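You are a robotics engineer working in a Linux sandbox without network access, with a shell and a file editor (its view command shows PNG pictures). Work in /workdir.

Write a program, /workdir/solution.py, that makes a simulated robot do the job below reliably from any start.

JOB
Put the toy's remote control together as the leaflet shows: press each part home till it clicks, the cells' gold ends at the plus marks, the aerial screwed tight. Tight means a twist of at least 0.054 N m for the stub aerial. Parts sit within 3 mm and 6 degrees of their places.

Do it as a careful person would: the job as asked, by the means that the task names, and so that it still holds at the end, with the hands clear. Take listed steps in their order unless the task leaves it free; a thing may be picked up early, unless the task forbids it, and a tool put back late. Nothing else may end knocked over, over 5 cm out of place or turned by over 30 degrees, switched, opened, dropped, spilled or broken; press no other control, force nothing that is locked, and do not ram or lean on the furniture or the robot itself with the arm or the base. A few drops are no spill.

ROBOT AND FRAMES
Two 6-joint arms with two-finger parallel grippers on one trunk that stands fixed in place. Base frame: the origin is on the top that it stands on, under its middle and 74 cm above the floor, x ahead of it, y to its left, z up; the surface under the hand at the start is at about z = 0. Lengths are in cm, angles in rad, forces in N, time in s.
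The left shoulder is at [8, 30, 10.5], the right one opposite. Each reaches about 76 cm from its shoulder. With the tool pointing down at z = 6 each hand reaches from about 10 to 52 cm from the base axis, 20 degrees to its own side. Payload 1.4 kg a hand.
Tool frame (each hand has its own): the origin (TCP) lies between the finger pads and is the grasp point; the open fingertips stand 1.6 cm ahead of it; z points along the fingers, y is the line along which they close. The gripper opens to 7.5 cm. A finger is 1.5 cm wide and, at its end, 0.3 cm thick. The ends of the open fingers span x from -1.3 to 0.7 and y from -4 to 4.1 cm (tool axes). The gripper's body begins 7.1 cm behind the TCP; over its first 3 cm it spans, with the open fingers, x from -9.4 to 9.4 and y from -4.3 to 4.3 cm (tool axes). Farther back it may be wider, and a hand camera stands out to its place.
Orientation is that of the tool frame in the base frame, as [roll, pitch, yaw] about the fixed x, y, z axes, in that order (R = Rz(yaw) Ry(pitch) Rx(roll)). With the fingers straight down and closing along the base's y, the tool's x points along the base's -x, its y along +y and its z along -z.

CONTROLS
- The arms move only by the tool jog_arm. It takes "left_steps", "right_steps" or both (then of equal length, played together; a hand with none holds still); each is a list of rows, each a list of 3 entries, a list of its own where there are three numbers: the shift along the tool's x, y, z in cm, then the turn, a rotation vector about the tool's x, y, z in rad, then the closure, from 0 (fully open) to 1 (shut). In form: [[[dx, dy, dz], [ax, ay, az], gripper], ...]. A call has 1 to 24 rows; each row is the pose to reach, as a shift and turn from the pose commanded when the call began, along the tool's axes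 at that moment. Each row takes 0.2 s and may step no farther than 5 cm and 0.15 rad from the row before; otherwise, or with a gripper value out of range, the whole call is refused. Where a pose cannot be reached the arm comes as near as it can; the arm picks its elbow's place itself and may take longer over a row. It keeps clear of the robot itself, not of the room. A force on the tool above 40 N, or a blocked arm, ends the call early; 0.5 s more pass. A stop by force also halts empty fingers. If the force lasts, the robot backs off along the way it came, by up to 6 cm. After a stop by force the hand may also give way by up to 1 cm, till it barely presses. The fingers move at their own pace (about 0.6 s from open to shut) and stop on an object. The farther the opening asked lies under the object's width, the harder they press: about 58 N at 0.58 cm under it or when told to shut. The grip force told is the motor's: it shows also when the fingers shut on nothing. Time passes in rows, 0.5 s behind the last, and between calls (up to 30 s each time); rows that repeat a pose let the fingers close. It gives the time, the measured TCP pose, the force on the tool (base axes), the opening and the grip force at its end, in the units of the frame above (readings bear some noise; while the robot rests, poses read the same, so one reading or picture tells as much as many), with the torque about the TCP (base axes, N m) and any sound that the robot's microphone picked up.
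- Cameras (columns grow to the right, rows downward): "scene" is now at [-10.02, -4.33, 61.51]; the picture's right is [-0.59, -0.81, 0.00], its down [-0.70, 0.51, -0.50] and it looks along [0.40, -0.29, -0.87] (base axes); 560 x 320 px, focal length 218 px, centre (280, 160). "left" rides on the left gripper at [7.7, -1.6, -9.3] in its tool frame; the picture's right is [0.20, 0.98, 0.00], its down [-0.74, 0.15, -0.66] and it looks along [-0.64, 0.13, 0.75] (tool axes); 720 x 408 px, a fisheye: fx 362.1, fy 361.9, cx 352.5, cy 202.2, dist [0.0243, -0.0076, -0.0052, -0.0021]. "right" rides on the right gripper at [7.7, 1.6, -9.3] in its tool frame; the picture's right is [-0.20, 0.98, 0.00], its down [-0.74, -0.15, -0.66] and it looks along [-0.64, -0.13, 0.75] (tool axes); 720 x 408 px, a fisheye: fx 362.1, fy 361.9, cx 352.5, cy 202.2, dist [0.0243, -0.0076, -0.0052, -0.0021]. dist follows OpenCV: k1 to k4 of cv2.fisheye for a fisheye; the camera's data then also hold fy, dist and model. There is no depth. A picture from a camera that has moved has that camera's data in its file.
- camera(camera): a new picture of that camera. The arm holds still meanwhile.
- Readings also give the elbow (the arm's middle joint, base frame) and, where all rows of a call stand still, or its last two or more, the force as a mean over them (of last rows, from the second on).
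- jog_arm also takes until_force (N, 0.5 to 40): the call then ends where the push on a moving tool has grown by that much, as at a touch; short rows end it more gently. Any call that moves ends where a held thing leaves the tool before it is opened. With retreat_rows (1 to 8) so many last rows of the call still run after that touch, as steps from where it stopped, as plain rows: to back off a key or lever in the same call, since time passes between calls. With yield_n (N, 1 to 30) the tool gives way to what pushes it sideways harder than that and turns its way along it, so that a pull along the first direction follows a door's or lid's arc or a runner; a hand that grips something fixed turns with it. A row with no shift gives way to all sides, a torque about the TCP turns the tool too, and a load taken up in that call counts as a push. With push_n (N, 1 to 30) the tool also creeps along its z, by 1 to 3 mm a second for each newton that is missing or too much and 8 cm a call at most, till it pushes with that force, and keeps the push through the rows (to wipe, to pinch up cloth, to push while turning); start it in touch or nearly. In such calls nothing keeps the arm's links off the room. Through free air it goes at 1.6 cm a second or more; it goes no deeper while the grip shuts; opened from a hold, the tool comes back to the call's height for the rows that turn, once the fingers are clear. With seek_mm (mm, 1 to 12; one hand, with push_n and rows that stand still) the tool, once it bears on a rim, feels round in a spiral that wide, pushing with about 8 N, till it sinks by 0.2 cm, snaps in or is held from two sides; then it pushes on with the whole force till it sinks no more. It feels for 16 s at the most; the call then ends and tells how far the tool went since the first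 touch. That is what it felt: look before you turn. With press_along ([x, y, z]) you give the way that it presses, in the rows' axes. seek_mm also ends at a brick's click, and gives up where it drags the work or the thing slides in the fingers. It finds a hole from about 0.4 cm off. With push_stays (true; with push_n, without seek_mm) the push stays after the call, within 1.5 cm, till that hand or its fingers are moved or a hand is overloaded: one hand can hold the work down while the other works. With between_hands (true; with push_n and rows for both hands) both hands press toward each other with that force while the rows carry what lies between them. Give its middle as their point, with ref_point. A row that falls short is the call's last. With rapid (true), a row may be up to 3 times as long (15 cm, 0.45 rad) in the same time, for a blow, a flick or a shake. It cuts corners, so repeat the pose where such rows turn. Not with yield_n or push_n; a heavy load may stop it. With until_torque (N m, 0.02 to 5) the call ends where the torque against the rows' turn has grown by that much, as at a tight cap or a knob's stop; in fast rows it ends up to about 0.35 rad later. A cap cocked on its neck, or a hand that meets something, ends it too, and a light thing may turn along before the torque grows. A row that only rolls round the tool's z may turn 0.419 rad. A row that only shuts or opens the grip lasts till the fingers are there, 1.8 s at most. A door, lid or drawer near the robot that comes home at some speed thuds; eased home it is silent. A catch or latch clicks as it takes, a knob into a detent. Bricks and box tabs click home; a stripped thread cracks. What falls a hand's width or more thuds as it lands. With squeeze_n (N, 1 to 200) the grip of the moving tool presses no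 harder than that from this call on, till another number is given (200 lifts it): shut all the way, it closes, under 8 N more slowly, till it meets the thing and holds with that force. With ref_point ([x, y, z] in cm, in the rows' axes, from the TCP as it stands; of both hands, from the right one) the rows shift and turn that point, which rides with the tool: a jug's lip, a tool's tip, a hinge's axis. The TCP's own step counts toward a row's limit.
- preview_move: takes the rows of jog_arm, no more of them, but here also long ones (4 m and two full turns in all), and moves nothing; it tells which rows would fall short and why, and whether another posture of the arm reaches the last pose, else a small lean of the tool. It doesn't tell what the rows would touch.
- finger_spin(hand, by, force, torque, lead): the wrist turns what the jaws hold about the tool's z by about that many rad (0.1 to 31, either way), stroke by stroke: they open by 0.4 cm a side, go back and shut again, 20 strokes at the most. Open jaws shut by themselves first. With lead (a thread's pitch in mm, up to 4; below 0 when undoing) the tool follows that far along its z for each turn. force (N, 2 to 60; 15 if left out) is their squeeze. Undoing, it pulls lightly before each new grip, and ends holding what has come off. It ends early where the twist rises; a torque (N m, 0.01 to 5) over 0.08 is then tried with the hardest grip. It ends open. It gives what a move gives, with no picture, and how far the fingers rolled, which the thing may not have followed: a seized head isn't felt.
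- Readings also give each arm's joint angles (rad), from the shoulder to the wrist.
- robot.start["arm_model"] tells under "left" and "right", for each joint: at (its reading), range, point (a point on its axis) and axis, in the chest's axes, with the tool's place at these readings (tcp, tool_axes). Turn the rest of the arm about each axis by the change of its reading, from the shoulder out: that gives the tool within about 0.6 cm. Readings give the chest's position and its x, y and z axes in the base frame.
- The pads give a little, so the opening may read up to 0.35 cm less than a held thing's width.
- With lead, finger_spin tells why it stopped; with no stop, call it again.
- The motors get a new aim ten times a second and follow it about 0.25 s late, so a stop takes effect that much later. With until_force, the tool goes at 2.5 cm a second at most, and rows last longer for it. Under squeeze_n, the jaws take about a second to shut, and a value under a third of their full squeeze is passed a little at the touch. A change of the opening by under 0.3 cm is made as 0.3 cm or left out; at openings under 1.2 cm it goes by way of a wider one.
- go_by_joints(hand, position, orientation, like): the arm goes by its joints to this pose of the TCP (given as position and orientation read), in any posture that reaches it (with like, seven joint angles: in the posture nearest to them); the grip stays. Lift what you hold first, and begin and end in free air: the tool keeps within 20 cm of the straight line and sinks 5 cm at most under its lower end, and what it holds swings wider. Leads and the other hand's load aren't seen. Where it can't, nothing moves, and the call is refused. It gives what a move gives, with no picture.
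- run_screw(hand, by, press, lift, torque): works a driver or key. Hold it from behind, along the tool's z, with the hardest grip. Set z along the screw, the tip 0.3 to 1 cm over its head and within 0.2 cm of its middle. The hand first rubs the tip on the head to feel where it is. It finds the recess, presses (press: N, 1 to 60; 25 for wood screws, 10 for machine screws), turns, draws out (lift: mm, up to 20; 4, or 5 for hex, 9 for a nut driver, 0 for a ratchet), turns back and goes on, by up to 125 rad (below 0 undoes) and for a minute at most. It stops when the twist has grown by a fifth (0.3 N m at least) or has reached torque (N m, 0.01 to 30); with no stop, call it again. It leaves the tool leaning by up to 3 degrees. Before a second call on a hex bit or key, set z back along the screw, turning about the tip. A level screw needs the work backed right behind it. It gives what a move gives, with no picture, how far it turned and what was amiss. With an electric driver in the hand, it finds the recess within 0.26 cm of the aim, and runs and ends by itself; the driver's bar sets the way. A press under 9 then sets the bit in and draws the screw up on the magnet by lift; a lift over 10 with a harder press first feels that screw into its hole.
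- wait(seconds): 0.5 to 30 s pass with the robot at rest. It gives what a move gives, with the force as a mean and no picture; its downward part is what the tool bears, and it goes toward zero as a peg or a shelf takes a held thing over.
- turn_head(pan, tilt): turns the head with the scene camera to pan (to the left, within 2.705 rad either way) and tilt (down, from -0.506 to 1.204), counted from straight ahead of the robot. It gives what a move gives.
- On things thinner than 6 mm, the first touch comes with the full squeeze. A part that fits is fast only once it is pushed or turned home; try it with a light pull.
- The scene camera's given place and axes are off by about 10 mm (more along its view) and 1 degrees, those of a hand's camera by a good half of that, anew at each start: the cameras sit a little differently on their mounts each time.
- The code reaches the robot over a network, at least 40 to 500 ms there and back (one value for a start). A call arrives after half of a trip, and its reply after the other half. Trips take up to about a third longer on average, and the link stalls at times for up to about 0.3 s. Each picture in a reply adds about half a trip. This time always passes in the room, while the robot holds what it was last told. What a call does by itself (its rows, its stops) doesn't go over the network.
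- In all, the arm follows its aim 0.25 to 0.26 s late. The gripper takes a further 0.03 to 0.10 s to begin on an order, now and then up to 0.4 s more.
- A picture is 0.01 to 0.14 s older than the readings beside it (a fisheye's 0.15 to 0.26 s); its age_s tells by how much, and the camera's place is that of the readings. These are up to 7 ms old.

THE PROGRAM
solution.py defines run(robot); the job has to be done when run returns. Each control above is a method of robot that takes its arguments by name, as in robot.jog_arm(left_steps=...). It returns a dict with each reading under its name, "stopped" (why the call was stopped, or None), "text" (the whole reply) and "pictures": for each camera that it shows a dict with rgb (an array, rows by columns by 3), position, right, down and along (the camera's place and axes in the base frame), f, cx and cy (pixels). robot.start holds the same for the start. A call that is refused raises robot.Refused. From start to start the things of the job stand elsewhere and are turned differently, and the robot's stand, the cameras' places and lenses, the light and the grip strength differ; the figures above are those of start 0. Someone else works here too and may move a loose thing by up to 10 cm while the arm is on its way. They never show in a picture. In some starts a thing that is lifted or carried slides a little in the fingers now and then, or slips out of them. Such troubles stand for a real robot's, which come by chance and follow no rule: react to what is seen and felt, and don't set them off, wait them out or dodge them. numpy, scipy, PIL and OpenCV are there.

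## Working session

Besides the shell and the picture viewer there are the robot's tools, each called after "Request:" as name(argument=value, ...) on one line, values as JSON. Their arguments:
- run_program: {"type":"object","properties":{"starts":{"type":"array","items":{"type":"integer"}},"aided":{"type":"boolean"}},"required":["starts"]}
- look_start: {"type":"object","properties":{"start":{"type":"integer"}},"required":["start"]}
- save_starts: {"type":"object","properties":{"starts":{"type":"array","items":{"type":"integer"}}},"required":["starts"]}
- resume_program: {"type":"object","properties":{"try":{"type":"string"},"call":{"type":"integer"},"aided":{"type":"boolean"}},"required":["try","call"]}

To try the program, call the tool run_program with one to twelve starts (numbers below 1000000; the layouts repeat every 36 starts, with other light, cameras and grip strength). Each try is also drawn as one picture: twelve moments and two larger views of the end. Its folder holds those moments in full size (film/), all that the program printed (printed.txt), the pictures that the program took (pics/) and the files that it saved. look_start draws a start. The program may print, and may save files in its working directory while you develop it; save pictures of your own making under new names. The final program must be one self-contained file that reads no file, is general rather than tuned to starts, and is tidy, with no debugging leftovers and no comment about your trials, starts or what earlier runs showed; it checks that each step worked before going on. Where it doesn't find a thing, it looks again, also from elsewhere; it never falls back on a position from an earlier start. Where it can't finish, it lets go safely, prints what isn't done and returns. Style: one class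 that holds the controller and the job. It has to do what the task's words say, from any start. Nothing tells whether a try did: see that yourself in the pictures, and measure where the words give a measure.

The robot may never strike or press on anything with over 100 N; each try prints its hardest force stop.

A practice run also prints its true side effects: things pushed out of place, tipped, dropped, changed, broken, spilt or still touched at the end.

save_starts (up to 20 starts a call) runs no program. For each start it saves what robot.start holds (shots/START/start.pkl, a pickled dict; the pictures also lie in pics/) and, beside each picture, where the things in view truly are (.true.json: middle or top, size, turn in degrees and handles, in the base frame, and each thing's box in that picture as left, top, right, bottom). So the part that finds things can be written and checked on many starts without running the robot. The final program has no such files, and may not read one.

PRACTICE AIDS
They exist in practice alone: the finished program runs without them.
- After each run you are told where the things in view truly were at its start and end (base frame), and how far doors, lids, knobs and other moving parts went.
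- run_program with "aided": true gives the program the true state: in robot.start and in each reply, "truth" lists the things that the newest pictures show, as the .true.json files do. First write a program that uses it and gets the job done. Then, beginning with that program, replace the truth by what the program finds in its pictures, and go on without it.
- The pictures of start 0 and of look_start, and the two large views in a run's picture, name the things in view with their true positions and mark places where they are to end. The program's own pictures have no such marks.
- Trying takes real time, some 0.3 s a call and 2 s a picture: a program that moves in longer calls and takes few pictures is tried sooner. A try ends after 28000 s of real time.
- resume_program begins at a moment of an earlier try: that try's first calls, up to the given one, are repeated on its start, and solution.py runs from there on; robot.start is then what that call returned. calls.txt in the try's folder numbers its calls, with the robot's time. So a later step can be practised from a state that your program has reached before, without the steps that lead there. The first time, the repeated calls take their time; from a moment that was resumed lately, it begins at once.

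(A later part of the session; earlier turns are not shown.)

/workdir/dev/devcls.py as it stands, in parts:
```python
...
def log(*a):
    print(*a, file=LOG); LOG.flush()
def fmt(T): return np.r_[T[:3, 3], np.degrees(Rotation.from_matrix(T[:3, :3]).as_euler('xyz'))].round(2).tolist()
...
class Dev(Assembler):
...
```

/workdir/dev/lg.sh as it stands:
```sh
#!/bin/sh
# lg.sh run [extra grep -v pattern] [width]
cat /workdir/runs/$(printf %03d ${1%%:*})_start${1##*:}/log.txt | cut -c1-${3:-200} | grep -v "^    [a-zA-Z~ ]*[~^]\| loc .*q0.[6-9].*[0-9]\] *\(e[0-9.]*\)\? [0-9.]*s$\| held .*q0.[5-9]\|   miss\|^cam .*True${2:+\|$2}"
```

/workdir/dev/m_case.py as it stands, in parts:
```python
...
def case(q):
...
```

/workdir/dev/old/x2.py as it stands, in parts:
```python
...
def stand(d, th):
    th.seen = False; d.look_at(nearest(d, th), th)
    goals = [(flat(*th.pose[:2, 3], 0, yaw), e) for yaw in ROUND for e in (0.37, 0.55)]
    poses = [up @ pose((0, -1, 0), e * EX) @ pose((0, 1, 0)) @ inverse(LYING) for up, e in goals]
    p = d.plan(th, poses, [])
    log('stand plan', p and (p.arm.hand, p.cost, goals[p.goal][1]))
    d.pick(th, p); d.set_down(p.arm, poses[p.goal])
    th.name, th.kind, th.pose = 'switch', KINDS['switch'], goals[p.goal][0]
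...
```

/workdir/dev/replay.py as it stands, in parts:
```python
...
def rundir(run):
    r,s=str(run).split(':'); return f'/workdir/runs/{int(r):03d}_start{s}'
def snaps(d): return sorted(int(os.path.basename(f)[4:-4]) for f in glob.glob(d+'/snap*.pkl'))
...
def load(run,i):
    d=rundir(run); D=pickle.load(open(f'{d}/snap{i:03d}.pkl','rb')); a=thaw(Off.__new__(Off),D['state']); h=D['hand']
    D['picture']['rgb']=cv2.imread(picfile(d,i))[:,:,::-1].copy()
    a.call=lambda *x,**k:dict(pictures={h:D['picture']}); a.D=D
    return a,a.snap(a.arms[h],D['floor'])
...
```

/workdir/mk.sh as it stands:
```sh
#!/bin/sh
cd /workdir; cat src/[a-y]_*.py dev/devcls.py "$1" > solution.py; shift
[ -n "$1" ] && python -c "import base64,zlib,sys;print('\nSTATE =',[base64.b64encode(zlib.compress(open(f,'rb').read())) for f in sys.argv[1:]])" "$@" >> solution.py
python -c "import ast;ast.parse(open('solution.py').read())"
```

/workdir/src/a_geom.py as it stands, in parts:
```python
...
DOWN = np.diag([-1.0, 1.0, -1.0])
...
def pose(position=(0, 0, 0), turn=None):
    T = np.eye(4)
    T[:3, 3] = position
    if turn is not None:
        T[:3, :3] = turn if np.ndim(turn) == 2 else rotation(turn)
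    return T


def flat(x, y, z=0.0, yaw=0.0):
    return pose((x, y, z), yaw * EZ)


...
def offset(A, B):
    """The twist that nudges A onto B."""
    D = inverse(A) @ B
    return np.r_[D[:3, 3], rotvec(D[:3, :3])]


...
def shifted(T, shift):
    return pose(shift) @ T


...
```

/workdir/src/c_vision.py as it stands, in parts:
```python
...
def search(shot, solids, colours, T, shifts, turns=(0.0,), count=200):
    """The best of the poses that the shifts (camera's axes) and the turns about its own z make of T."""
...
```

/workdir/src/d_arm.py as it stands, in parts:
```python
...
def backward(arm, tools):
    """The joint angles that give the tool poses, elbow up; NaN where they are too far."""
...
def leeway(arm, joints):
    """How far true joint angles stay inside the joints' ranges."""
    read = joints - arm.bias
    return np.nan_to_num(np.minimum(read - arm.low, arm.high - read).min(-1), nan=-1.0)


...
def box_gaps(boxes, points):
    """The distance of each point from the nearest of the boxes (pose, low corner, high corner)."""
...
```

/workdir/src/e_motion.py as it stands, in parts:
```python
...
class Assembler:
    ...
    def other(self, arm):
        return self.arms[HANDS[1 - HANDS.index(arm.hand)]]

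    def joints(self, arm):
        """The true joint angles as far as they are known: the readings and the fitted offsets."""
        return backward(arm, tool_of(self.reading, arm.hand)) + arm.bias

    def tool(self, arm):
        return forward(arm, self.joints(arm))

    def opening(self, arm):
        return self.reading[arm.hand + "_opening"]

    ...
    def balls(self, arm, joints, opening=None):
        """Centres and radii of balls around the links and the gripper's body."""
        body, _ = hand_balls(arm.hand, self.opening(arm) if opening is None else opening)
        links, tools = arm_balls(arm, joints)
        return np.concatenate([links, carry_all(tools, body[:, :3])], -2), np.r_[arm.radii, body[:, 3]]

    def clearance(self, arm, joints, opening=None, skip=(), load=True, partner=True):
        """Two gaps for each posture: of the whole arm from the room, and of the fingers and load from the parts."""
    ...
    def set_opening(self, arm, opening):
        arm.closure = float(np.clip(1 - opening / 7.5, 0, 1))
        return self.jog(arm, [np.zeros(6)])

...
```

View /workdir/pics/m.png

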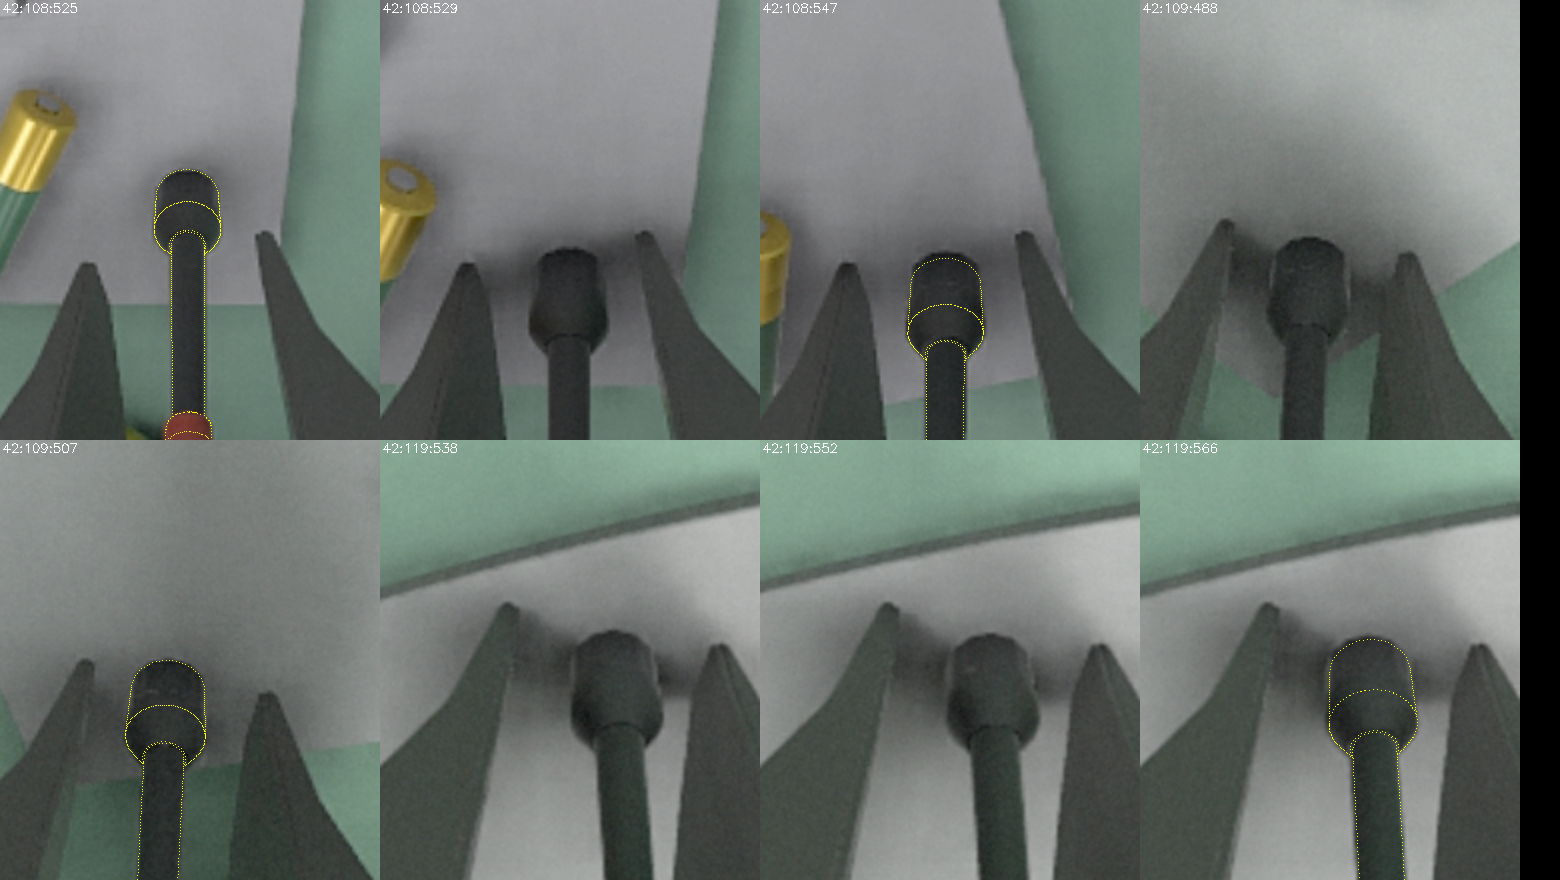

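```bash
cd /workdir; dev/lg.sh 42:113 "press c" | awk '/^STEP 7/{p=1} p' | cut -c1-170 | head -64
```

```text
STEP 7 face cover CHECKPOINT 305
   plan c307 ('face cover', 'right', (1.867922407381522), (0.0))
   touch c315 2.02 -36.01 0.17 -179.36 -11.55 -164.4 F 1.2 -0.3 4.0 o 5.44
   grip c320 3.74 57.7 [0.3, 0.1, -0.3]
   hold c320 [0.07, -0.0, -0.04] [-0.2, 0.1, -0.1]
   touch c331 -0.01 1.24 1.8 0.51 -0.03 0.02 F 0.9 0.6 1.2 o 3.74
   TAP c332 0.0 1.24 1.79 0.69 -0.32 0.26 F 0.9 0.6 1.2 o 3.74
      truth [([-0.08, 1.3, 2.5], [1.8, 3.3], 0, 0)]
   !! c333 None ["right hand out of reach, approached as far as the arm can: row 4 (row 4: the arm would meet the robot's body; short by 0.8 cm and 0.017 rad)"]
   TAP c335 0.07 1.25 1.86 0.62 -0.99 0.39 F 0.9 1.3 -0.9 o 3.74
      truth [([0.02, 1.2, 2.6], [1.8, 3.4], 0, 1)]
   touch c337 0.32 1.6 3.07 1.66 -1.56 0.31 F 0.0 1.6 2.3 o 3.74
   TAP c338 0.28 1.56 3.17 1.5 -1.85 -0.21 F 0.0 1.6 2.3 o 3.74
      truth [([0.23, 1.6, 3.9], [2.9, 4.9], 0, 2)]
   touch c340 -0.12 1.05 1.38 -0.21 0.36 -0.04 F -0.4 1.5 2.5 o 3.74
   TAP c341 -0.0 1.18 1.36 -0.22 -0.88 0.31 F -0.4 1.5 2.5 o 3.74
      truth [([0.02, 1.2, 2.1], [1.3, 2.9], 0, 1)]
   !! c342 None ["right hand out of reach, approached as far as the arm can: row 3 (row 3: the arm would meet the robot's body; short by 1.0 cm and 0.035 rad)"]
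   TAP c344 0.06 1.24 1.59 0.25 -1.19 0.42 F 0.1 0.4 -0.1 o 3.74
      truth [([0.02, 1.3, 2.3], [1.5, 3.2], 0, 1)]
   touch c346 0.4 1.72 3.03 2.03 -1.8 0.2 F -0.3 1.1 2.3 o 3.74
   TAP c347 0.33 1.62 3.13 2.52 -2.5 -0.32 F -0.3 1.1 2.3 o 3.74
      truth [([0.33, 1.59, 3.9], [2.8, 5.0], 0, 3)]
   touch c349 -0.04 1.07 1.32 -0.2 0.09 -0.27 F -0.4 1.0 4.3 o 3.74
   TAP c350 -0.0 1.19 1.29 -0.18 -0.02 0.16 F -0.4 1.0 4.3 o 3.74
      truth [([-0.08, 1.1, 2.1], [1.3, 2.8], 0, 1)]
   !! c351 None ["right hand out of reach, approached as far as the arm can: row 3 (row 3: the arm would meet the robot's body; short by 0.8 cm and 0.017 rad)"]
   TAP c353 0.07 1.25 1.56 -0.24 -0.23 0.28 F 0.3 -0.4 -0.9 o 3.74
      truth [([0.02, 1.3, 2.3], [1.5, 3.1], 0, 0)]
   touch c355 0.1 1.26 1.35 0.66 -0.45 0.24 F -1.3 2.2 3.3 o 3.74
   TAP c356 0.05 1.21 1.35 0.54 -0.54 0.29 F -1.3 2.2 3.3 o 3.74
      truth [([0.02, 1.2, 2.1], [1.3, 2.9], 0, 1)]
   !! c357 None ["right hand out of reach, approached as far as the arm can: row 3 (row 3: the arm would meet the robot's body; short by 0.3 cm and 0.017 rad)"]
   TAP c359 0.06 1.26 1.6 1.44 -1.18 0.41 F 0.1 -0.6 -0.9 o 3.74
      truth [([0.02, 1.3, 2.3], [1.4, 3.2], 0, 2)]
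   touch c361 0.5 1.73 3.02 2.13 -2.2 0.19 F -0.2 1.4 3.2 o 3.74
   TAP c362 0.42 1.6 3.11 2.44 -2.74 -0.57 F -0.2 1.4 3.2 o 3.74
      truth [([0.43, 1.59, 3.8], [2.7, 5.0], -1, 3)]
   touch c364 0.02 1.05 2.93 0.05 0.13 -0.26 F -0.1 0.6 3.0 o 3.74
   TAP c365 0.11 1.1 3.0 0.11 -3.08 -0.17 F -0.1 0.6 3.0 o 3.74
      truth [([0.12, 1.1, 3.7], [2.6, 4.9], 0, 3)]
   touch c367 -0.26 1.07 2.51 -0.05 0.37 -0.26 F -0.5 2.1 4.3 o 3.74
   TAP c368 -0.17 1.07 2.57 0.08 -5.52 -0.32 F -0.5 2.1 4.3 o 3.74
      truth [([-0.28, 1.01, 3.4], [1.8, 4.9], 0, 6)]
   TAP c371 -0.13 1.12 2.61 0.71 -5.83 -0.08 F 0.1 1.6 3.3 o 3.74
      truth [([-0.28, 1.11, 3.3], [1.8, 4.9], 0, 6)]
   touch c373 -0.17 1.01 2.49 -0.2 0.13 -0.03 F -1.1 -0.2 2.2 o 3.74
   TAP c374 -0.15 1.02 2.49 -0.17 -4.9 -0.05 F -1.1 -0.2 2.2 o 3.74
      truth [([-0.18, 1.0, 3.4], [1.8, 5.0], 0, 6)]
   TROUBLE c374 a pose is out of reach
      at stroke:1478 < tap:1510 < insert:1521 < bring:1842 < fit_part:1909
   touch c382 -0.67 -20.25 0.26 0.24 0.46 149.25 F 0.1 0.0 1.6 o 3.74
   plan c391 ('face cover', 'right', (1.45751547612961), (0.0))
   touch c398 -1.36 -20.23 0.07 -179.39 -11.88 148.98 F 0.8 -2.2 4.0 o 5.44
   grip c403 3.74 57.8 [0.1, 0.1, 0.1]
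   hold c403 [-0.04, 0.09, 0.0] [-0.1, 0.1, -0.3]
   touch c415 0.11 1.26 1.78 0.67 -0.29 -0.03 F -1.2 -1.1 0.9 o 3.74
   TAP c416 -0.02 1.27 1.79 0.52 -0.33 0.19 F -1.2 -1.1 0.9 o 3.74
      truth [([0.04, 1.2, 2.6], [1.8, 3.4], 0, 1)]
   !! c417 None ["right hand out of reach, approached as far as the arm can: row 4 (row 4: the arm would meet the robot's body; short by 0.9 cm and 0.035 rad)"]
   TAP c419 0.07 1.33 2.15 0.88 -0.54 -0.09 F 0.4 3.4 0.0 o 3.74
      truth [([0.05, 1.3, 2.9], [2.1, 3.7], 0, 1)]
   touch c421 0.11 1.28 1.26 0.82 -0.65 0.13 F -0.3 0.0 2.0 o 3.74
   TAP c422 0.04 1.23 1.35 0.47 -0.84 0.07 F -0.3 0.0 2.0 o 3.74
```

```bash
cd /workdir; cat > /tmp/a.py <<'E'
exec(open('/workdir/dev/replay.py').read())
for run,i in (('42:113',332),):
  a,shot=load(run,i)
  for h,arm in a.arms.items():
    j=a.joints(arm); print(h,fmt(a.tool(arm)),np.round(j,2),a.opening(arm),a.clearance(arm,j[None]), np.degrees(arm.bias).round(1))
  print(fmt(a.case.pose))
E
python /tmp/a.py; for s in $(seq 108 119); do echo $s $(grep -c "meet the robot" runs/042_start$s/log.txt) $(grep -c "out of reach" runs/042_start$s/log.txt) $(grep station runs/042_start$s/log.txt); done
```

```text
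left [36.26, 29.98, 25.12, 179.82, 41.98, -179.81] [-0.   -0.29  1.69  1.01  1.56 -0.01] 3.24 (array([2.58]), array([23.51])) [ 0.4  0.2  0.  -1.1 -0.7 -1.6]
right [19.74, 17.34, 4.34, -178.72, -11.8, 0.36] [ 1.44  0.84  1.    1.24  1.77 -1.71] 3.74 (array([2.58]), array([-0.66])) [-0.1  1.2 -1.1 -0.   1.4 -2.4]
[20.23, 16.19, 0.14, 0.91, -0.04, 0.65]
108 30 30 station c72 ((3.8630428652285893), (0.48271631412982346), ([16., -4.]), (2.0943951023931953))
109 0 0 station c38 ((39.418163074019446), (0.5877423267229254), ([26., -2.]), (0.5235987755982988))
110 0 0 station c73 ((4.3674887499410575), (0.0), ([20., 0.]), (0.5235987755982988))
111 0 0 station c71 ((2.8965523904694863), (0.07941514442357223), ([26., -4.]), (0.5235987755982988)) station c92 ((3.7721480500192515), (0.08333661824239905), ([26., -4.]), (0.5235987755982988))
112 1 1 station c42 ((5.368214233766248), (1.1981368114486757), ([24., 4.]), (-1.5707963267948968)) station c50 ((5.741765088282179), (1.1974300286476218), ([24., 4.]), (-1.5707963267948968))
113 14 15 station c43 ((26.418163074019443), (2.005661725125641), ([20., 16.]), (0.0))
114 0 0 station c64 ((6.024913440630851), (0.014594899478602597), ([18., 0.]), (-1.0471975511965976))
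115 0 0 station c43 ((12.189252295108362), (0.8856040062817288), ([ 22., -10.]), (3.141592653589793))
116 0 0 station c43 ((2.8), (0.0), ([24., 0.]), (0.0))
117 0 10 station c69 ((15.0162884238289), (0.04381131632692501), ([24., 0.]), (0.0))
118 67 69 station c98 ((1.025861417952389), (0.0), ([24., 4.]), (-0.5235987755982994))
119 5 5 station c77 ((0.0), (0.0), ([22.77, 4.59]), (0.003593382968765475))
```

```bash
cd /workdir; cat > /tmp/a.py <<'E'
exec(open('/workdir/dev/replay.py').read())
import re
for s in (113,118,119,112,117):
  d=rundir(f'42:{s}'); S=np.array(snaps(d)); last=-99; n=0
  for l in open(d+'/log.txt'):
    if 'out of reach, app' in l:
      c=int(re.search(r'c(\d+)',l).group(1)); hand=re.search(r'(left|right) hand',l).group(1)
      if c-last<60 or n>3: continue
      last=c; n+=1; i=S[abs(S-c).argmin()]; a,shot=load(f'42:{s}',i); arm=a.arms[hand]; j=a.joints(arm); o=a.other(arm)
      cs,r=a.balls(arm,j); co,ro=a.balls(o,a.joints(o)); g=np.linalg.norm(cs[:,None]-co,axis=2)-r[:,None]-ro; k,m=np.unravel_index(g.argmin(),g.shape)
      gs=box_gaps(a.stand[:2],cs)-r
      print(s,c,i,hand,re.search(r'\(row.*?:(.*?);',l).group(1),fmt(a.tool(arm)),j.round(2),'\n    other',round(g.min(),1),k,cs[k].round(1),m,co[m].round(1),'column',gs.min().round(1),gs.argmin(),cs[gs.argmin()].round(1))
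E
python /tmp/a.py
```

```text
113 333 332 right  the arm would meet the robot's body [19.74, 17.34, 4.34, -178.72, -11.8, 0.36] [ 1.44  0.84  1.    1.24  1.77 -1.71] 
    other 3.6 14 [12.7 21.9 20. ] 3 [ 5.3 30.  19.3] column 4.9 9 [ 9.6 -2.1 32.5]
113 417 416 right  the arm would meet the robot's body [20.19, 17.52, 4.15, -178.93, -12.01, 1.16] [ 1.43  0.85  0.99  1.24  1.77 -1.73] 
    other 3.9 14 [13.1 22.  19.8] 2 [ 6.4 30.  15.5] column 5.1 9 [ 9.8 -2.  32.3]
118 516 512 left  the arm would meet the robot's body [11.89, -0.93, 5.37, -178.78, 0.33, 101.73] [-1.37  0.36  1.69  1.09  1.59 -0.  ] 
    other 12.6 14 [ 14.1 -10.   22.1] 17 [ 14.5 -28.5  21.9] column 6.7 11 [11.4  3.5 33.9]
118 593 587 left  the arm would meet the robot's body [11.79, -1.03, 6.7, -178.86, 0.14, 113.68] [-1.35  0.34  1.65  1.14  1.59 -0.19] 
    other 12.9 14 [14.9 -9.8 23.4] 17 [ 14.5 -28.6  21.9] column 5.5 17 [ 7.3  5.7 16.3]
118 672 666 left  the arm would meet the robot's body [11.95, -1.07, 6.64, -179.04, 0.15, 113.67] [-1.35  0.35  1.65  1.14  1.59 -0.19] 
    other 12.8 14 [15.1 -9.8 23.3] 17 [ 14.5 -28.6  21.8] column 5.6 17 [ 7.4  5.6 16.2]
118 1492 1490 left  joint 6 at its end (1 is at the shoulder) [18.35, 3.67, 8.55, -179.76, 5.65, 115.37] [-1.13  0.16  1.8   1.09  1.57 -0.  ] 
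    other 18.1 14 [21.7 -3.3 26. ] 25 [ 21.6 -27.9  27.7] column 12.5 11 [15.4 10.1 36.6]
119 245 246 right  the arm would meet the robot's body [10.83, -39.82, 2.86, -178.95, 1.2, 57.5] [-1.36 -0.5   2.58  1.06  1.6   0.78] 
    other 40.7 7 [  3.8 -19.6  33.7] 11 [ 4.2 30.  39.1] column 12.4 7 [  3.8 -19.6  33.7]
119 313 314 right  the arm would meet the robot's body [10.88, -39.81, 2.28, -178.7, 1.16, 75.9] [-1.27 -0.45  2.58  1.01  1.6   0.54] 
    other 23.5 7 [  3.2 -20.9  34.2] 14 [25.1  1.9 26.7] column 13.6 7 [  3.2 -20.9  34.2]
112 126 125 right  the arm would meet the robot's body [13.16, -37.1, 4.41, -178.22, -11.36, 85.36] [-1.12 -0.31  2.47  1.17  1.5   0.52] 
    other 22.6 7 [  3.4 -24.6  35.6] 13 [25.6 -2.  31.9] column 17.2 7 [  3.4 -24.6  35.6]
117 9 12 right  joint 4 at its end (1 is at the shoulder) [17.45, -10.73, 19.28, 178.3, 4.41, -127.77] [ 1.   -0.05  1.6   1.52  1.55  0.09] 
    other 25.5 14 [22.4 -4.4 36.6] 7 [19.8 29.9 34.1] column 12.5 28 [13.7 -7.6 25.3]
117 949 946 right  joint 4 at its end (1 is at the shoulder) [-7.54, -18.84, 14.83, 177.18, 23.48, -134.03] [ 2.61 -0.36  2.01  1.54  1.98  1.8 ] 
    other 35.3 21 [ -7.  -15.5  26. ] 24 [21.5 13.3 25.1] column 10.4 21 [ -7.  -15.5  26. ]
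```

```bash
cd /workdir; cat > dev/x_prev2.py <<'E'
def run(robot):
    d = Dev(robot)
    def test(hand, T):
        arm = d.arms[hand]; T0 = d.tool(arm)
        if leeway(arm, backward(arm, T)) < 0: return ' '
        mid = flat(28, np.sign(arm.points[0, 1]) * 10, 12) @ pose(turn=DOWN)
        rows = [offset(T0, X) for X in (mid, shifted(T, (8, 0, 2)), T)]
        text = robot.preview_move(**{hand + '_steps': [[r[:3].tolist(), r[3:].tolist(), arm.closure] for r in rows]})['text']
        return '.' if 'every row' in text else '?' if 'row 2' in text or 'row 1' in text else 'B' if 'body' in text else 'J'
    for arm in d.arms.values(): d.set_opening(arm, 2.0)
    for hand, p, yaw, pitch in (('left', (11.9, -0.9), 101.7, 0), ('right', (19.7, 17.3), 0.4, -11.8)):
        R = Rotation.from_euler('xyz', (180, pitch, yaw), degrees=True).as_matrix()
        log(hand, 'rows z, columns dx -4..6')
        for z in (16, 13, 10, 8, 6, 4, 2): log(z, ''.join(test(hand, pose((p[0] + dx, p[1], z), R)) for dx in range(-4, 7)))
        log('rows dy')
        for dy in range(8, -9, -2): log(dy, ''.join(test(hand, pose((p[0] + dx, p[1] + dy, 4.5), R)) for dx in range(-4, 7)))
E
./mk.sh dev/x_prev2.py
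```

```text
(no output)
```

Request:
run_program(starts=[0], aided=true)

```text
start 0: the program ran to its end; ended at 45 s after 285 calls; force stops 0; side effects: none; picture: runs/044_start0/film.png
truly, at the start (base frame, cm): remote control case middle [22.7, -13.3, 1.7], turned -19.0 degrees; horn button middle [35.5, -25.3, 0.9], turned -48.0 degrees; battery cell middle [19.0, 7.9, 0.7], turned 19.0 degrees; battery cell middle [29.1, 6.5, 1.3], turned -52.0 degrees; circuit board middle [35.7, 6.9, 2.0], turned -113.0 degrees; lever switch middle [18.0, -26.5, 1.0], turned 47.0 degrees; lever switch middle [29.7, -33.3, 1.0], turned -152.0 degrees; radio module middle [27.1, -43.7, 0.5], turned -19.0 degrees; face cover middle [15.3, -56.9, 0.7], turned 169.0 degrees; lever knob middle [23.8, -23.9, 0.6], turned 22.0 degrees; stub aerial middle [27.4, 3.1, 4.2], turned -113.0 degrees; battery cover middle [42.3, -12.7, 0.6], turned 93.0 degrees; parts rest middle [32.4, 7.3, 0.8], turned -113.0 degrees; remote control leaflet middle [61.1, -8.8, 13.3], turned -91.0 degrees; core pin holder middle [31.0, 61.5, 1.0], turned -90.0 degrees
truly, at the end (base frame, cm): remote control case middle [22.7, -13.3, 1.7], turned -19.0 degrees; horn button middle [35.5, -25.3, 0.9], turned -48.0 degrees; battery cell middle [19.0, 7.9, 0.7], turned 19.0 degrees; battery cell middle [29.1, 6.5, 1.3], turned -52.0 degrees; circuit board middle [35.7, 6.9, 2.0], turned -113.0 degrees; lever switch middle [18.0, -26.5, 1.0], turned 47.0 degrees; lever switch middle [29.7, -33.3, 1.0], turned -152.0 degrees; radio module middle [27.1, -43.7, 0.5], turned -19.0 degrees; face cover middle [15.3, -56.9, 0.7], turned 169.0 degrees; lever knob middle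 [23.8, -23.9, 0.6], turned 22.0 degrees; stub aerial middle [27.4, 3.1, 4.2], turned -113.0 degrees; battery cover middle [42.3, -12.7, 0.6], turned 93.0 degrees; parts rest middle [32.4, 7.3, 0.8], turned -113.0 degrees; remote control leaflet middle [61.1, -8.8, 13.3], turned -91.0 degrees; core pin holder middle [31.0, 61.5, 1.0], turned -90.0 degrees
```

```bash
cd /workdir; cat runs/044_start0/log.txt; sed -n '/c512\|c51[3-9]/p' runs/042_start118/log.txt | cut -c1-220; sed -n 512,520p runs/042_start118/calls.txt | cut -c1-400
```

```text
left rows z, columns dx -4..6
16 ????????   
13 ........???
10 ...........
8 ...........
6 ...........
4 ...........
2 ...........
rows dy
8 ...........
6 ...........
4 ...........
2 ...........
0 ...........
-2 ...........
-4 ...........
-6 ...........
-8 ...........
right rows z, columns dx -4..6
16            
13            
10            
8 ???????????
6 ???????????
4 ???????????
2 ???????????
rows dy
8            
6            
4            
2 ???????????
0 ???????????
-2 ???????????
-4 ???????????
-6 ???????????
-8 ???????????
   miss c512 [0.12, -0.07, -0.08] [0.0, 0.2, 0.3]
   TAP c512 6.79 1.27 2.92 0.01 0.18 150.28 F 0.1 -0.9 3.7 o 1.28
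   press c513 6.72 1.32 2.87 0.0 0.18 150.39 F -0.5 -0.1 11.2 o 1.28
   press c514 6.75 1.26 2.93 -0.1 0.13 150.39 F -0.2 -0.6 2.8 o 1.28
   !! c516 None ["left hand out of reach, approached as far as the arm can: row 10 (row 10: the arm would meet the robot's body; short by 0.1 cm and 0.105 rad)"]
512 803.3 s camera
513 805.5 s jog_arm
514 807.3 s jog_arm
515 809.1 s jog_arm
516 811.6 s jog_arm
517 812.7 s wait
518 813.8 s wait
519 814.9 s wait
520 815.9 s wait
```

```bash
cd /workdir; dev/lg.sh 42:117 | awk '/^STEP 11/{p=1} p' | cut -c1-170 | head -90
```

```text
STEP 11 cell CHECKPOINT 837
   plan c839 ('cell', 'left', (1.840224263737136), (0.0))
   TROUBLE c842 the cell has been moved
      at pick:1423 < fetch:1346 < bring:1834 < fit_part:1909
   plan c847 ('cell', 'left', (3.096548328362115), (0.0))
   relay c847 ('left', (0.8059593066383997), ([22., -8.]))
   touch c855 -8.29 37.69 0.25 179.66 -0.87 143.58 F 0.5 -0.3 2.0 o 2.99
   grip c860 1.24 55.9 [-1.1, -0.5, 0.2]
   hold c860 [-0.09, 0.07, -0.02] [0.1, 0.3, -0.5]
   touch c865 -1.47 -9.0 0.57 0.05 0.27 -173.21 F 0.7 -1.2 3.9 o 1.24
   plan c871 ('cell', 'right', (0.7488230290429578), (0.0))
   touch c879 -1.73 -9.01 0.1 179.49 -11.65 -175.02 F 1.1 -0.6 3.2 o 2.99
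 loc 880 r cell q0.58 s0.71 n116 [21.23, -7.8, 0.78, 0.06, -3.15, 178.24] e0.8 0.1s
   grip c885 1.28 56.0 [-0.5, -0.3, 0.2]
   hold c885 [-0.1, 0.04, 0.09] [-0.3, 0.4, -0.1]
 held 896 cell (True,) q0.48 s0.57 n56 d [-0.17, 0.03, 0.26] [0.3, 0.4, -0.9] open 1.28
   touch c900 2.75 -1.88 1.78 0.17 0.42 -0.13 F -1.1 -1.5 3.1 o 1.28
   TAP c901 2.76 -1.9 1.81 0.28 -0.65 -1.31 F -1.1 -1.5 3.1 o 1.28
      truth [([2.84, -1.91, 1.9], [0.8, 3.0], 0, 45)]
   grip c907 0.0 42.9 [0.1, 0.4, -0.7]
   touch c914 2.76 -1.66 2.53 -179.56 -0.33 -0.05 F 0.5 0.0 1.0 o 0.0
   press c915 2.39 -1.46 1.53 -179.51 0.77 0.27 F -0.5 1.0 5.3 o 0.0
   press c916 2.36 -1.5 1.42 -179.38 1.0 0.26 F -0.7 0.7 8.2 o 0.0
   press c917 2.27 -1.54 1.15 -179.61 1.29 0.12 F -0.2 0.8 11.8 o 0.0
   press c918 2.17 -1.65 0.72 -179.65 1.54 0.33 F -0.5 2.7 13.8 o 0.0
   press c919 2.08 -1.68 0.56 179.95 1.82 0.18 F 1.6 0.5 17.6 o 0.0
   press c920 1.99 -1.82 0.38 179.84 2.0 0.16 F 0.7 1.8 19.3 o 0.0
   press c921 2.43 -1.8 1.19 179.63 0.91 0.06 F -0.7 1.1 0.2 o 0.0
   TROUBLE c923 the cell does not sit home
      at fasten:1891 < fit_part:1913
 loc 928 l case None 0.5s
 loc 930 l case None 0.5s
   !! c931 None ['heard: thud, thud']
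 loc 934 r case None 0.6s
 loc 937 l case None 0.6s
   !! c949 None ['right hand out of reach, approached as far as the arm can: row 1 (row 1: joint 4 at its end (1 is at the shoulder); short by 0.5 cm and 0.0 rad)']
   !! c950 None ['right hand out of reach, approached as far as the arm can: row 1 (row 1: joint 4 at its end (1 is at the shoulder); short by 0.4 cm and 0.0 rad)']
   !! c951 None ['right hand out of reach, approached as far as the arm can: row 1 (row 1: joint 4 at its end (1 is at the shoulder); short by 0.4 cm and 0.0 rad)']
   !! c952 None ['right hand out of reach, approached as far as the arm can: row 1 (row 1: joint 4 at its end (1 is at the shoulder); short by 0.4 cm and 0.0 rad)']
   !! c954 None ['right hand out of reach, approached as far as the arm can: row 1 (row 1: joint 4 at its end (1 is at the shoulder); short by 0.7 cm and 0.0 rad)']
   !! c955 None ['right hand out of reach, approached as far as the arm can: row 1 (row 1: joint 4 at its end (1 is at the shoulder); short by 0.3 cm and 0.0 rad)']
   !! c956 None ['right hand out of reach, approached as far as the arm can: row 1 (row 1: joint 4 at its end (1 is at the shoulder); short by 0.4 cm and 0.0 rad)']
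   !! c957 None ['right hand out of reach, approached as far as the arm can: row 1 (row 1: joint 4 at its end (1 is at the shoulder); short by 0.5 cm and 0.0 rad)']
 loc 1008 r battery cover None 0.1s
END 1023
```

```bash
cd /workdir; for s in 110 114 119; do echo == $s; dev/lg.sh 42:$s | awk '/^STEP 11/{p=1} /^STEP 13/{p=0} p' | grep -v "plan\|grip c\|hold c\|relay\| at \| held\| loc" | cut -c1-110 | awk '/press/{printf " | %s %s %s F%s",$3,$4,$5,$12; next} {printf "\n%s",$0}'; echo; done; python -c "
exec(open('/workdir/dev/replay.py').read()); print([i for i in snaps(rundir('42:117')) if 895<i<935])"
```

```text
== 110

STEP 11 cell CHECKPOINT 873
   touch c882 7.99 25.74 0.74 -179.83 -4.98 -157.36 F 0.0 0.8 4.4 o 2.98
   touch c893 4.47 -9.71 1.41 -0.2 0.47 -174.89 F -0.6 -0.2 1.4 o 1.25
   touch c910 4.48 -9.42 0.18 -179.79 0.32 -174.4 F -0.1 -0.6 3.6 o 2.93
   touch c927 2.65 -1.96 1.64 -0.25 0.25 0.01 F -1.0 1.2 2.2 o 1.27
   TAP c928 2.61 -1.92 1.73 -0.3 -0.01 0.06 F -1.0 1.2 2.2 o 1.27
      truth [([2.81, -1.89, 1.9], [0.9, 2.9], 1, 42)]
   touch c941 2.69 -2.15 2.47 179.52 0.0 -0.14 F -0.1 -0.8 3.8 o 0.0 | 2.38 -2.15 1.11 F5.3 | 2.27 -2.13 1.07 F6.6 | 2.34 -2.09 1.0 F12.5 | 2.25 -2.05 0.96 F17.8 | 2.22 -1.85 0.8 F22.4 | 2.17 -1.76 0.65 F24.5 | 2.54 -2.01 1.45 F-1.0
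   TROUBLE c949 the cell does not sit home
   touch c962 2.68 -2.03 2.25 179.74 -0.08 -0.15 F -0.1 0.1 4.4 o 0.0
   !! c963 None ['heard: snap'] | 2.46 -2.44 1.09 F6.3 | 2.61 -2.43 1.26 F-0.3
DONE cell calls 92 cpu 11 t 1685 [([2.83, -1.93, 1.6], [0.6, 2.6], -1, 134)]
STEP 12 cell CHECKPOINT 965
   touch c979 22.14 17.97 -0.17 -179.88 12.15 49.99 F -0.7 0.1 4.1 o 3.0
   touch c998 -2.83 -1.99 2.0 -0.25 0.17 0.29 F 1.2 -1.2 4.9 o 1.25
   TAP c999 -2.81 -1.9 2.06 -0.2 0.39 0.69 F 1.2 -1.2 4.9 o 1.25
      truth [([2.83, -1.88, 1.4], [0.4, 2.3], -1, 151), ([-3.19, -2.03, 2.5], [1.5, 3.4], 0, 14)]
   touch c1013 -2.89 -2.18 2.61 179.55 -0.03 -0.02 F -0.4 0.1 4.1 o 0.0 | -3.02 -2.25 2.45 F10.0 | -3.02 -2.28 2.38 F12.7
   !! c1016 None ['heard: snap'] | -3.37 -2.23 1.03 F12.0 | -3.15 -2.14 1.54 F-1.1
DONE cell calls 53 cpu 8 t 1778 [([2.86, -1.83, 1.4], [0.4, 2.3], 0, 151), ([-2.77, -1.9, 2.0], [0.8, 3.1], 3,
== 114

STEP 11 cell CHECKPOINT 973
   touch c983 -11.4 -4.59 0.32 179.78 -0.53 163.32 F 0.2 0.5 3.3 o 2.96
   touch c992 13.05 6.03 0.42 0.11 0.34 -79.54 F 0.4 -0.2 3.4 o 1.25
   touch c1006 13.43 6.09 -0.13 179.51 0.25 -81.53 F 1.3 0.3 1.8 o 2.96
   touch c1021 2.74 -1.75 1.75 0.2 0.02 -0.2 F -0.4 1.3 4.3 o 1.25
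   TAP c1022 2.72 -1.87 1.78 0.16 -1.63 -1.76 F -0.4 1.3 4.3 o 1.25
      truth [([2.8, -1.84, 1.9], [1.1, 2.6], -3, 3)]
   touch c1035 2.71 -1.92 2.53 179.96 -0.13 0.05 F 0.1 0.1 3.9 o 0.0
   !! c1036 None ['heard: snap'] | 2.7 -1.95 1.99 F6.9 | 2.71 -1.91 2.08 F-0.2
DONE cell calls 65 cpu 8 t 1682 [([2.77, -1.94, 1.9], [1.1, 2.7], -3, 4)]
STEP 12 cell CHECKPOINT 1038
   touch c1047 -19.88 11.01 0.28 179.59 11.69 154.54 F -0.5 -1.1 3.4 o 2.94
   touch c1065 -2.71 -1.87 1.62 0.07 0.04 -0.27 F -1.0 1.0 4.5 o 1.25
   TAP c1066 -2.74 -1.91 1.69 0.19 -0.18 -0.89 F -1.0 1.0 4.5 o 1.25
      truth [([2.77, -1.94, 1.4], [0.6, 2.2], -2, 9), ([-2.83, -1.89, 1.9], [1.0, 2.7], -1, 12)]
   touch c1080 -3.09 -2.03 2.49 -179.98 0.06 0.17 F 0.6 0.8 3.6 o 0.0 | -3.04 -2.72 1.14 F6.8 | -3.06 -2.75 1.1 F8.8 | -3.07 -2.76 1.03 F12.6 | -3.09 -2.79 0.99 F17.9 | -3.11 -2.82 0.95 F23.3 | -3.08 -2.85 0.87 F25.9 | -2.92 -2.66 1.37 F-0.5
   TROUBLE c1088 the cell does not sit home
   touch c1102 -2.95 -1.87 2.11 -180.0 -0.2 0.04 F -0.2 -0.2 2.9 o 0.0
   !! c1103 None ['heard: snap'] | -3.0 -1.93 1.89 F11.1 | -2.99 -1.89 1.97 F1.7
DONE cell calls 68 cpu 9 t 1802 [([2.81, -1.89, 1.4], [0.6, 2.2], -2, 9), ([-2.77, -1.85, 1.5], [0.6, 2.4], -1
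== 119

STEP 11 cell CHECKPOINT 889
   touch c901 -5.77 13.71 0.19 -179.9 -1.43 160.58 F 0.4 -0.8 3.8 o 2.96
   touch c911 1.23 -8.91 0.39 0.31 0.45 -55.72 F 0.6 -1.2 3.6 o 1.29
   touch c926 1.27 -8.45 0.07 -179.7 0.07 -57.02 F -1.0 0.2 2.1 o 3.0
   touch c941 2.74 -1.88 1.74 -0.1 0.58 0.22 F -1.2 -0.7 3.0 o 1.26
   TAP c942 2.62 -1.87 1.75 0.01 1.15 0.33 F -1.2 -0.7 3.0 o 1.26
      truth [([2.77, -1.87, 1.9], [1.1, 2.8], -1, 10)]
   touch c955 2.76 -1.65 2.44 -179.2 -0.16 0.21 F -1.1 1.1 2.6 o 0.0 | 2.52 -1.39 1.43 F6.4 | 2.39 -1.4 1.32 F9.5 | 2.35 -1.48 1.16 F11.6 | 2.29 -1.53 0.74 F16.4 | 2.19 -1.74 0.47 F20.7 | 2.12 -1.73 0.38 F23.2 | 2.53 -1.63 1.21 F-0.6
   TROUBLE c963 the cell does not sit home
   touch c978 2.73 -1.48 2.34 -179.43 -0.15 0.0 F -0.1 1.2 1.8 o 0.0 | 2.5 -1.42 1.46 F5.6 | 2.43 -1.5 1.33 F11.2 | 2.36 -1.51 1.18 F13.4 | 2.24 -1.55 0.85 F17.5 | 2.13 -1.8 0.4 F20.0 | 2.11 -1.83 0.29 F23.4 | 2.51 -1.66 1.18 F-1.0
   TROUBLE c986 the cell does not sit home
   touch c1003 2.88 -1.85 2.23 -179.31 0.0 0.14 F 0.0 1.0 2.2 o 0.0
   !! c1004 None ['heard: snap'] | 2.68 -1.87 1.74 F6.7 | 2.84 -1.87 1.91 F-0.4
DONE cell calls 117 cpu 10 t 1433 [([2.78, -1.97, 1.7], [1.0, 2.4], 1, 179)]
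STEP 12 cell CHECKPOINT 1006
   touch c1017 -9.67 19.61 0.18 -179.98 -23.2 163.93 F 1.2 0.0 2.5 o 3.0
   touch c1034 -2.81 -1.96 1.72 -0.11 -0.28 0.01 F -1.0 0.4 3.0 o 1.26
   TAP c1035 -2.88 -1.9 1.74 -0.04 0.35 -0.06 F -1.0 0.4 3.0 o 1.26
      truth [([2.77, -1.87, 1.4], [0.6, 2.1], 1, 174), ([-2.85, -1.86, 1.9], [1.1, 2.7], 0, 5)]
   touch c1050 -2.92 -1.53 2.36 -179.29 -0.33 0.32 F -0.2 0.4 2.4 o 0.0 | -3.16 -1.41 1.48 F6.2 | -3.25 -1.42 1.39 F8.4 | -3.32 -1.51 1.12 F13.1 | -3.36 -1.66 0.66 F14.6 | -3.48 -1.71 0.54 F20.2 | -3.54 -1.9 0.39 F21.9 | -3.08 -1.64 1.02 F-0.4
   TROUBLE c1059 the cell does not sit home
   touch c1074 -2.94 -1.72 2.42 -179.47 -0.21 0.27 F -0.5 0.1 3.0 o 0.0 | -3.21 -1.38 1.44 F5.1 | -3.29 -1.35 1.35 F8.2 | -3.3 -1.41 1.19 F12.2 | -3.43 -1.51 0.84 F16.4 | -3.46 -1.62 0.48 F18.4 | -3.53 -1.79 0.34 F21.4 | -3.17 -1.91 1.13 F-1.1
   TROUBLE c1082 the cell does not sit home
   touch c1097 -2.89 -1.66 2.16 -179.35 -0.29 0.47 F -1.4 1.7 2.6 o 0.0 | -3.25 -1.41 1.32 F5.1 | -3.22 -1.46 1.24 F9.1 | -3.26 -1.49 1.04 F14.1
   !! c1101 None ['heard: snap'] | -3.36 -1.57 0.9 F17.2 | -3.07 -1.44 1.18 F0.4
DONE cell calls 97 cpu 19 t 1612 [([2.76, -1.98, 1.4], [0.6, 2.1], 1, 172), ([-2.78, -1.95, 1.7], [0.9, 2.5], 
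[896, 898, 901, 905, 909, 912, 928, 930, 934]
```

```bash
cd /workdir; dev/lg.sh 42:118 "press c\|grip c\|!!" | awk '/^STEP 10/{p=1} p' | cut -c1-130 | awk '/twist/{printf "%s ",$3; next} {print}' | head -48; grep "!!" runs/042_start118/log.txt | awk '{printf "%s ",$2}' | cut -c1-500
```

```text
STEP 10 aerial CHECKPOINT 485
   plan c487 ('aerial', 'left', (0.8292036732050938), (0.8292036732050936))
   touch c496 -22.48 -13.35 0.61 179.9 0.42 47.05 F 0.5 0.1 3.4 o 2.93
 loc 497 l aerial q0.59 s0.55 n156 [37.37, 19.41, 0.73, 0.26, -0.18, 118.37] e0.9 0.2s
   hold c502 [0.0, 0.04, -0.03] [-0.2, -0.0, -0.0]
   touch c511 6.9 1.21 2.91 -0.05 0.17 149.81 F 0.1 -0.9 3.7 o 1.28
   TAP c512 6.79 1.27 2.92 0.01 0.18 150.28 F 0.1 -0.9 3.7 o 1.28
      truth [([6.84, 1.12, 6.6], [3.0, 10.2], -59, 0)]
   regrip [([6.82, 1.23, 6.6], [3.0, 10.2], -122, 0)] [18.33, 1.59, 0.21, 0.16, -0.81, -168.66]
   regrip [([6.72, 1.25, 6.5], [2.9, 10.1], 162, 0)] [18.3, 1.59, 0.21, 0.16, -0.89, -168.74]
   regrip [([6.82, 1.23, 6.5], [2.9, 10.1], 86, 0)] [18.36, 1.53, 0.22, 0.22, -0.88, -168.8]
   regrip [([6.82, 1.23, 6.5], [2.9, 10.1], 10, 0)] [18.34, 1.54, 0.17, 0.07, -0.86, -168.82]
   regrip [([6.8, 1.14, 6.5], [2.9, 10.1], -67, 0)] [18.37, 1.54, 0.2, -0.02, -0.81, -168.99]
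   regrip [([6.8, 1.14, 6.5], [2.9, 10.1], -143, 0)] [18.41, 1.5, 0.17, 0.04, -0.79, -169.18]
   regrip [([6.78, 1.25, 6.5], [2.9, 10.1], 141, 0)] [18.39, 1.39, 0.19, 0.17, -0.89, -169.66]
   regrip [([6.76, 1.16, 6.4], [2.8, 10.0], 64, 0)] [18.43, 1.36, 0.13, 0.09, -0.73, -169.68]
   regrip [([6.86, 1.14, 6.4], [2.8, 10.0], -12, 0)] [18.44, 1.43, 0.12, -0.01, -0.68, -169.39]
   regrip [([6.76, 1.16, 6.4], [2.8, 10.0], -89, 0)] [18.53, 1.42, 0.11, 0.25, -0.67, -169.43]
   regrip [([6.88, 1.24, 6.4], [2.8, 10.0], -166, 0)] [18.5, 1.42, 0.13, 0.11, -0.57, -169.57]
   regrip [([6.78, 1.25, 6.4], [2.8, 10.0], 170, 0)] [18.49, 1.37, 0.15, 0.28, -0.36, -169.35]
   free c747 [0.03 0.03 0.01 0.02 0.02 0.01 0.02 0.02 0.01 0.01 0.   0.01]
0 0 0 0    regrip [([6.78, 1.25, 6.4], [2.8, 10.0], 143, 0)] [18.61, 1.41, 0.11, 0.06, -0.42, -169.59]
0.013 0.013 0.013 0.014    regrip [([6.76, 1.16, 6.4], [2.8, 10.0], 116, 0)] [18.57, 1.37, 0.11, 0.21, -0.44, -169.82]
0.014 0.014 0.014 0.014    regrip [([6.74, 1.27, 6.4], [2.8, 10.0], 89, 0)] [18.48, 1.37, 0.07, 0.12, -0.45, -170.08]
0.014 0.014 0.014 0.017    regrip [([6.74, 1.27, 6.4], [2.8, 10.0], 63, 0)] [18.62, 1.37, 0.09, 0.13, -0.41, -170.01]
0.017 0.017 0.017 0.017    regrip [([6.73, 1.17, 6.4], [2.8, 10.0], 36, 0)] [18.68, 1.39, 0.12, 0.2, -0.28, -169.93]
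0.017 0.021 0.029 0.029    regrip [([6.83, 1.16, 6.4], [2.8, 10.0], 9, 0)] [18.78, 1.4, 0.08, -0.05, -0.37, -170.09]
0.029 0.029 0.029 0.029    regrip [([6.73, 1.17, 6.3], [2.7, 9.9], -18, 0)] [18.86, 1.41, 0.08, 0.09, -0.23, -170.29]
0.029 0.029 0.029 0.029    regrip [([6.83, 1.16, 6.3], [2.7, 9.9], -45, 0)] [18.84, 1.39, 0.04, 0.11, -0.28, -170.42]
0.029 0.029 0.029 0.029    regrip [([6.83, 1.16, 6.3], [2.7, 9.9], -71, 0)] [18.94, 1.39, 0.02, 0.16, -0.25, -170.33]
0.029 0.029 0.029 0.029    regrip [([6.79, 1.18, 6.3], [2.7, 9.9], -97, 0)] [18.98, 1.39, 0.07, 0.25, -0.26, -170.58]
0.029 0.029 0.029 0.029    regrip [([6.79, 1.18, 6.3], [2.7, 9.9], -124, 0)] [19.01, 1.41, 0.07, 0.15, -0.28, -170.74]
0.029 0.029 0.029 0.029    regrip [([6.79, 1.18, 6.3], [2.7, 9.9], -151, 0)] [19.12, 1.42, 0.07, 0.08, -0.23, -170.99]
0.029 0.029 0.029 0.029    regrip [([6.79, 1.18, 6.3], [2.7, 9.9], -178, 0)] [19.17, 1.41, 0.05, 0.07, -0.22, -171.15]
0.029 0.029 0.029 0.029    regrip [([6.77, 1.3, 6.3], [2.7, 9.9], 156, 0)] [19.23, 1.35, 0.08, 0.02, -0.28, -171.63]
0.029 0.029 0.029 0.029    regrip [([6.76, 1.2, 6.3], [2.7, 9.9], 129, 0)] [19.38, 1.39, 0.06, 0.17, -0.03, -171.39]
0.029 0.029 0.029 0.029    regrip [([6.77, 1.3, 6.3], [2.7, 9.9], 103, 0)] [19.4, 1.36, 0.05, 0.22, -0.22, -171.52]
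   TROUBLE c1488 the aerial is not tight
      at tighten:1900 < fit_part:1911
   regrip [([6.78, 1.08, 6.3], [2.7, 9.9], 102, 0)] [19.42, 1.36, 0.05, -0.05, -0.47, -171.19]
   regrip [([6.76, 1.2, 6.3], [2.7, 9.9], 27, 0)] [19.47, 1.37, 0.05, -0.05, -0.39, -171.15]
   regrip [([6.86, 1.19, 6.3], [2.7, 9.9], -49, 0)] [19.45, 1.43, 0.02, -0.12, -0.39, -171.36]
   regrip [([6.76, 1.14, 6.3], [2.7, 9.9], -59, 0)] [18.51, -5.68, 0.06, -0.18, -0.27, 128.48]
   regrip [([6.86, 1.25, 6.3], [2.7, 9.9], -59, 0)] [16.86, -6.92, 0.08, -0.13, -0.19, 109.66]
   regrip [([6.86, 1.25, 6.3], [2.7, 9.9], -59, 0)] [16.72, -6.91, 0.16, -0.13, -0.08, 109.26]
   regrip [([6.74, 1.18, 6.3], [2.7, 9.9], -59, 0)] [16.62, -6.89, 0.17, -0.2, 0.0, 109.28]
   regrip [([6.84, 1.15, 6.3], [2.7, 9.9], -59, 0)] [16.67, -6.83, 0.18, -0.08, 0.09, 109.05]
   regrip [([6.81, 1.27, 6.3], [2.7, 9.9], -58, 0)] [16.56, -6.78, 0.16, -0.24, -0.11, 108.54]
c134 c210 c291 c365 c401 c440 c480 c516 c535 c554 c574 c593 c612 c631 c652 c672 c691 c711 c1492 c1512 c1533 c1552 c1571 c1591 c1609 c1610 c1628 c1629 c1647 c1648 c1666 c1667 c1688 c1706 c1707 c1725 c1726 c1744 c1745 c1763 c1764 c1799 c1800 c1819 c1838 c1857 c1876 c1894 c1895 c1913 c1914 c1932 c1933 c1952 c1970 c1971 c1991 c1992 c2001 c2135 c2154 c2173 c2191 c2192 c2210 c2211 c2231 c2232 c2250 c2251 c2270 c2271 c2283 c2285 c2305 
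```

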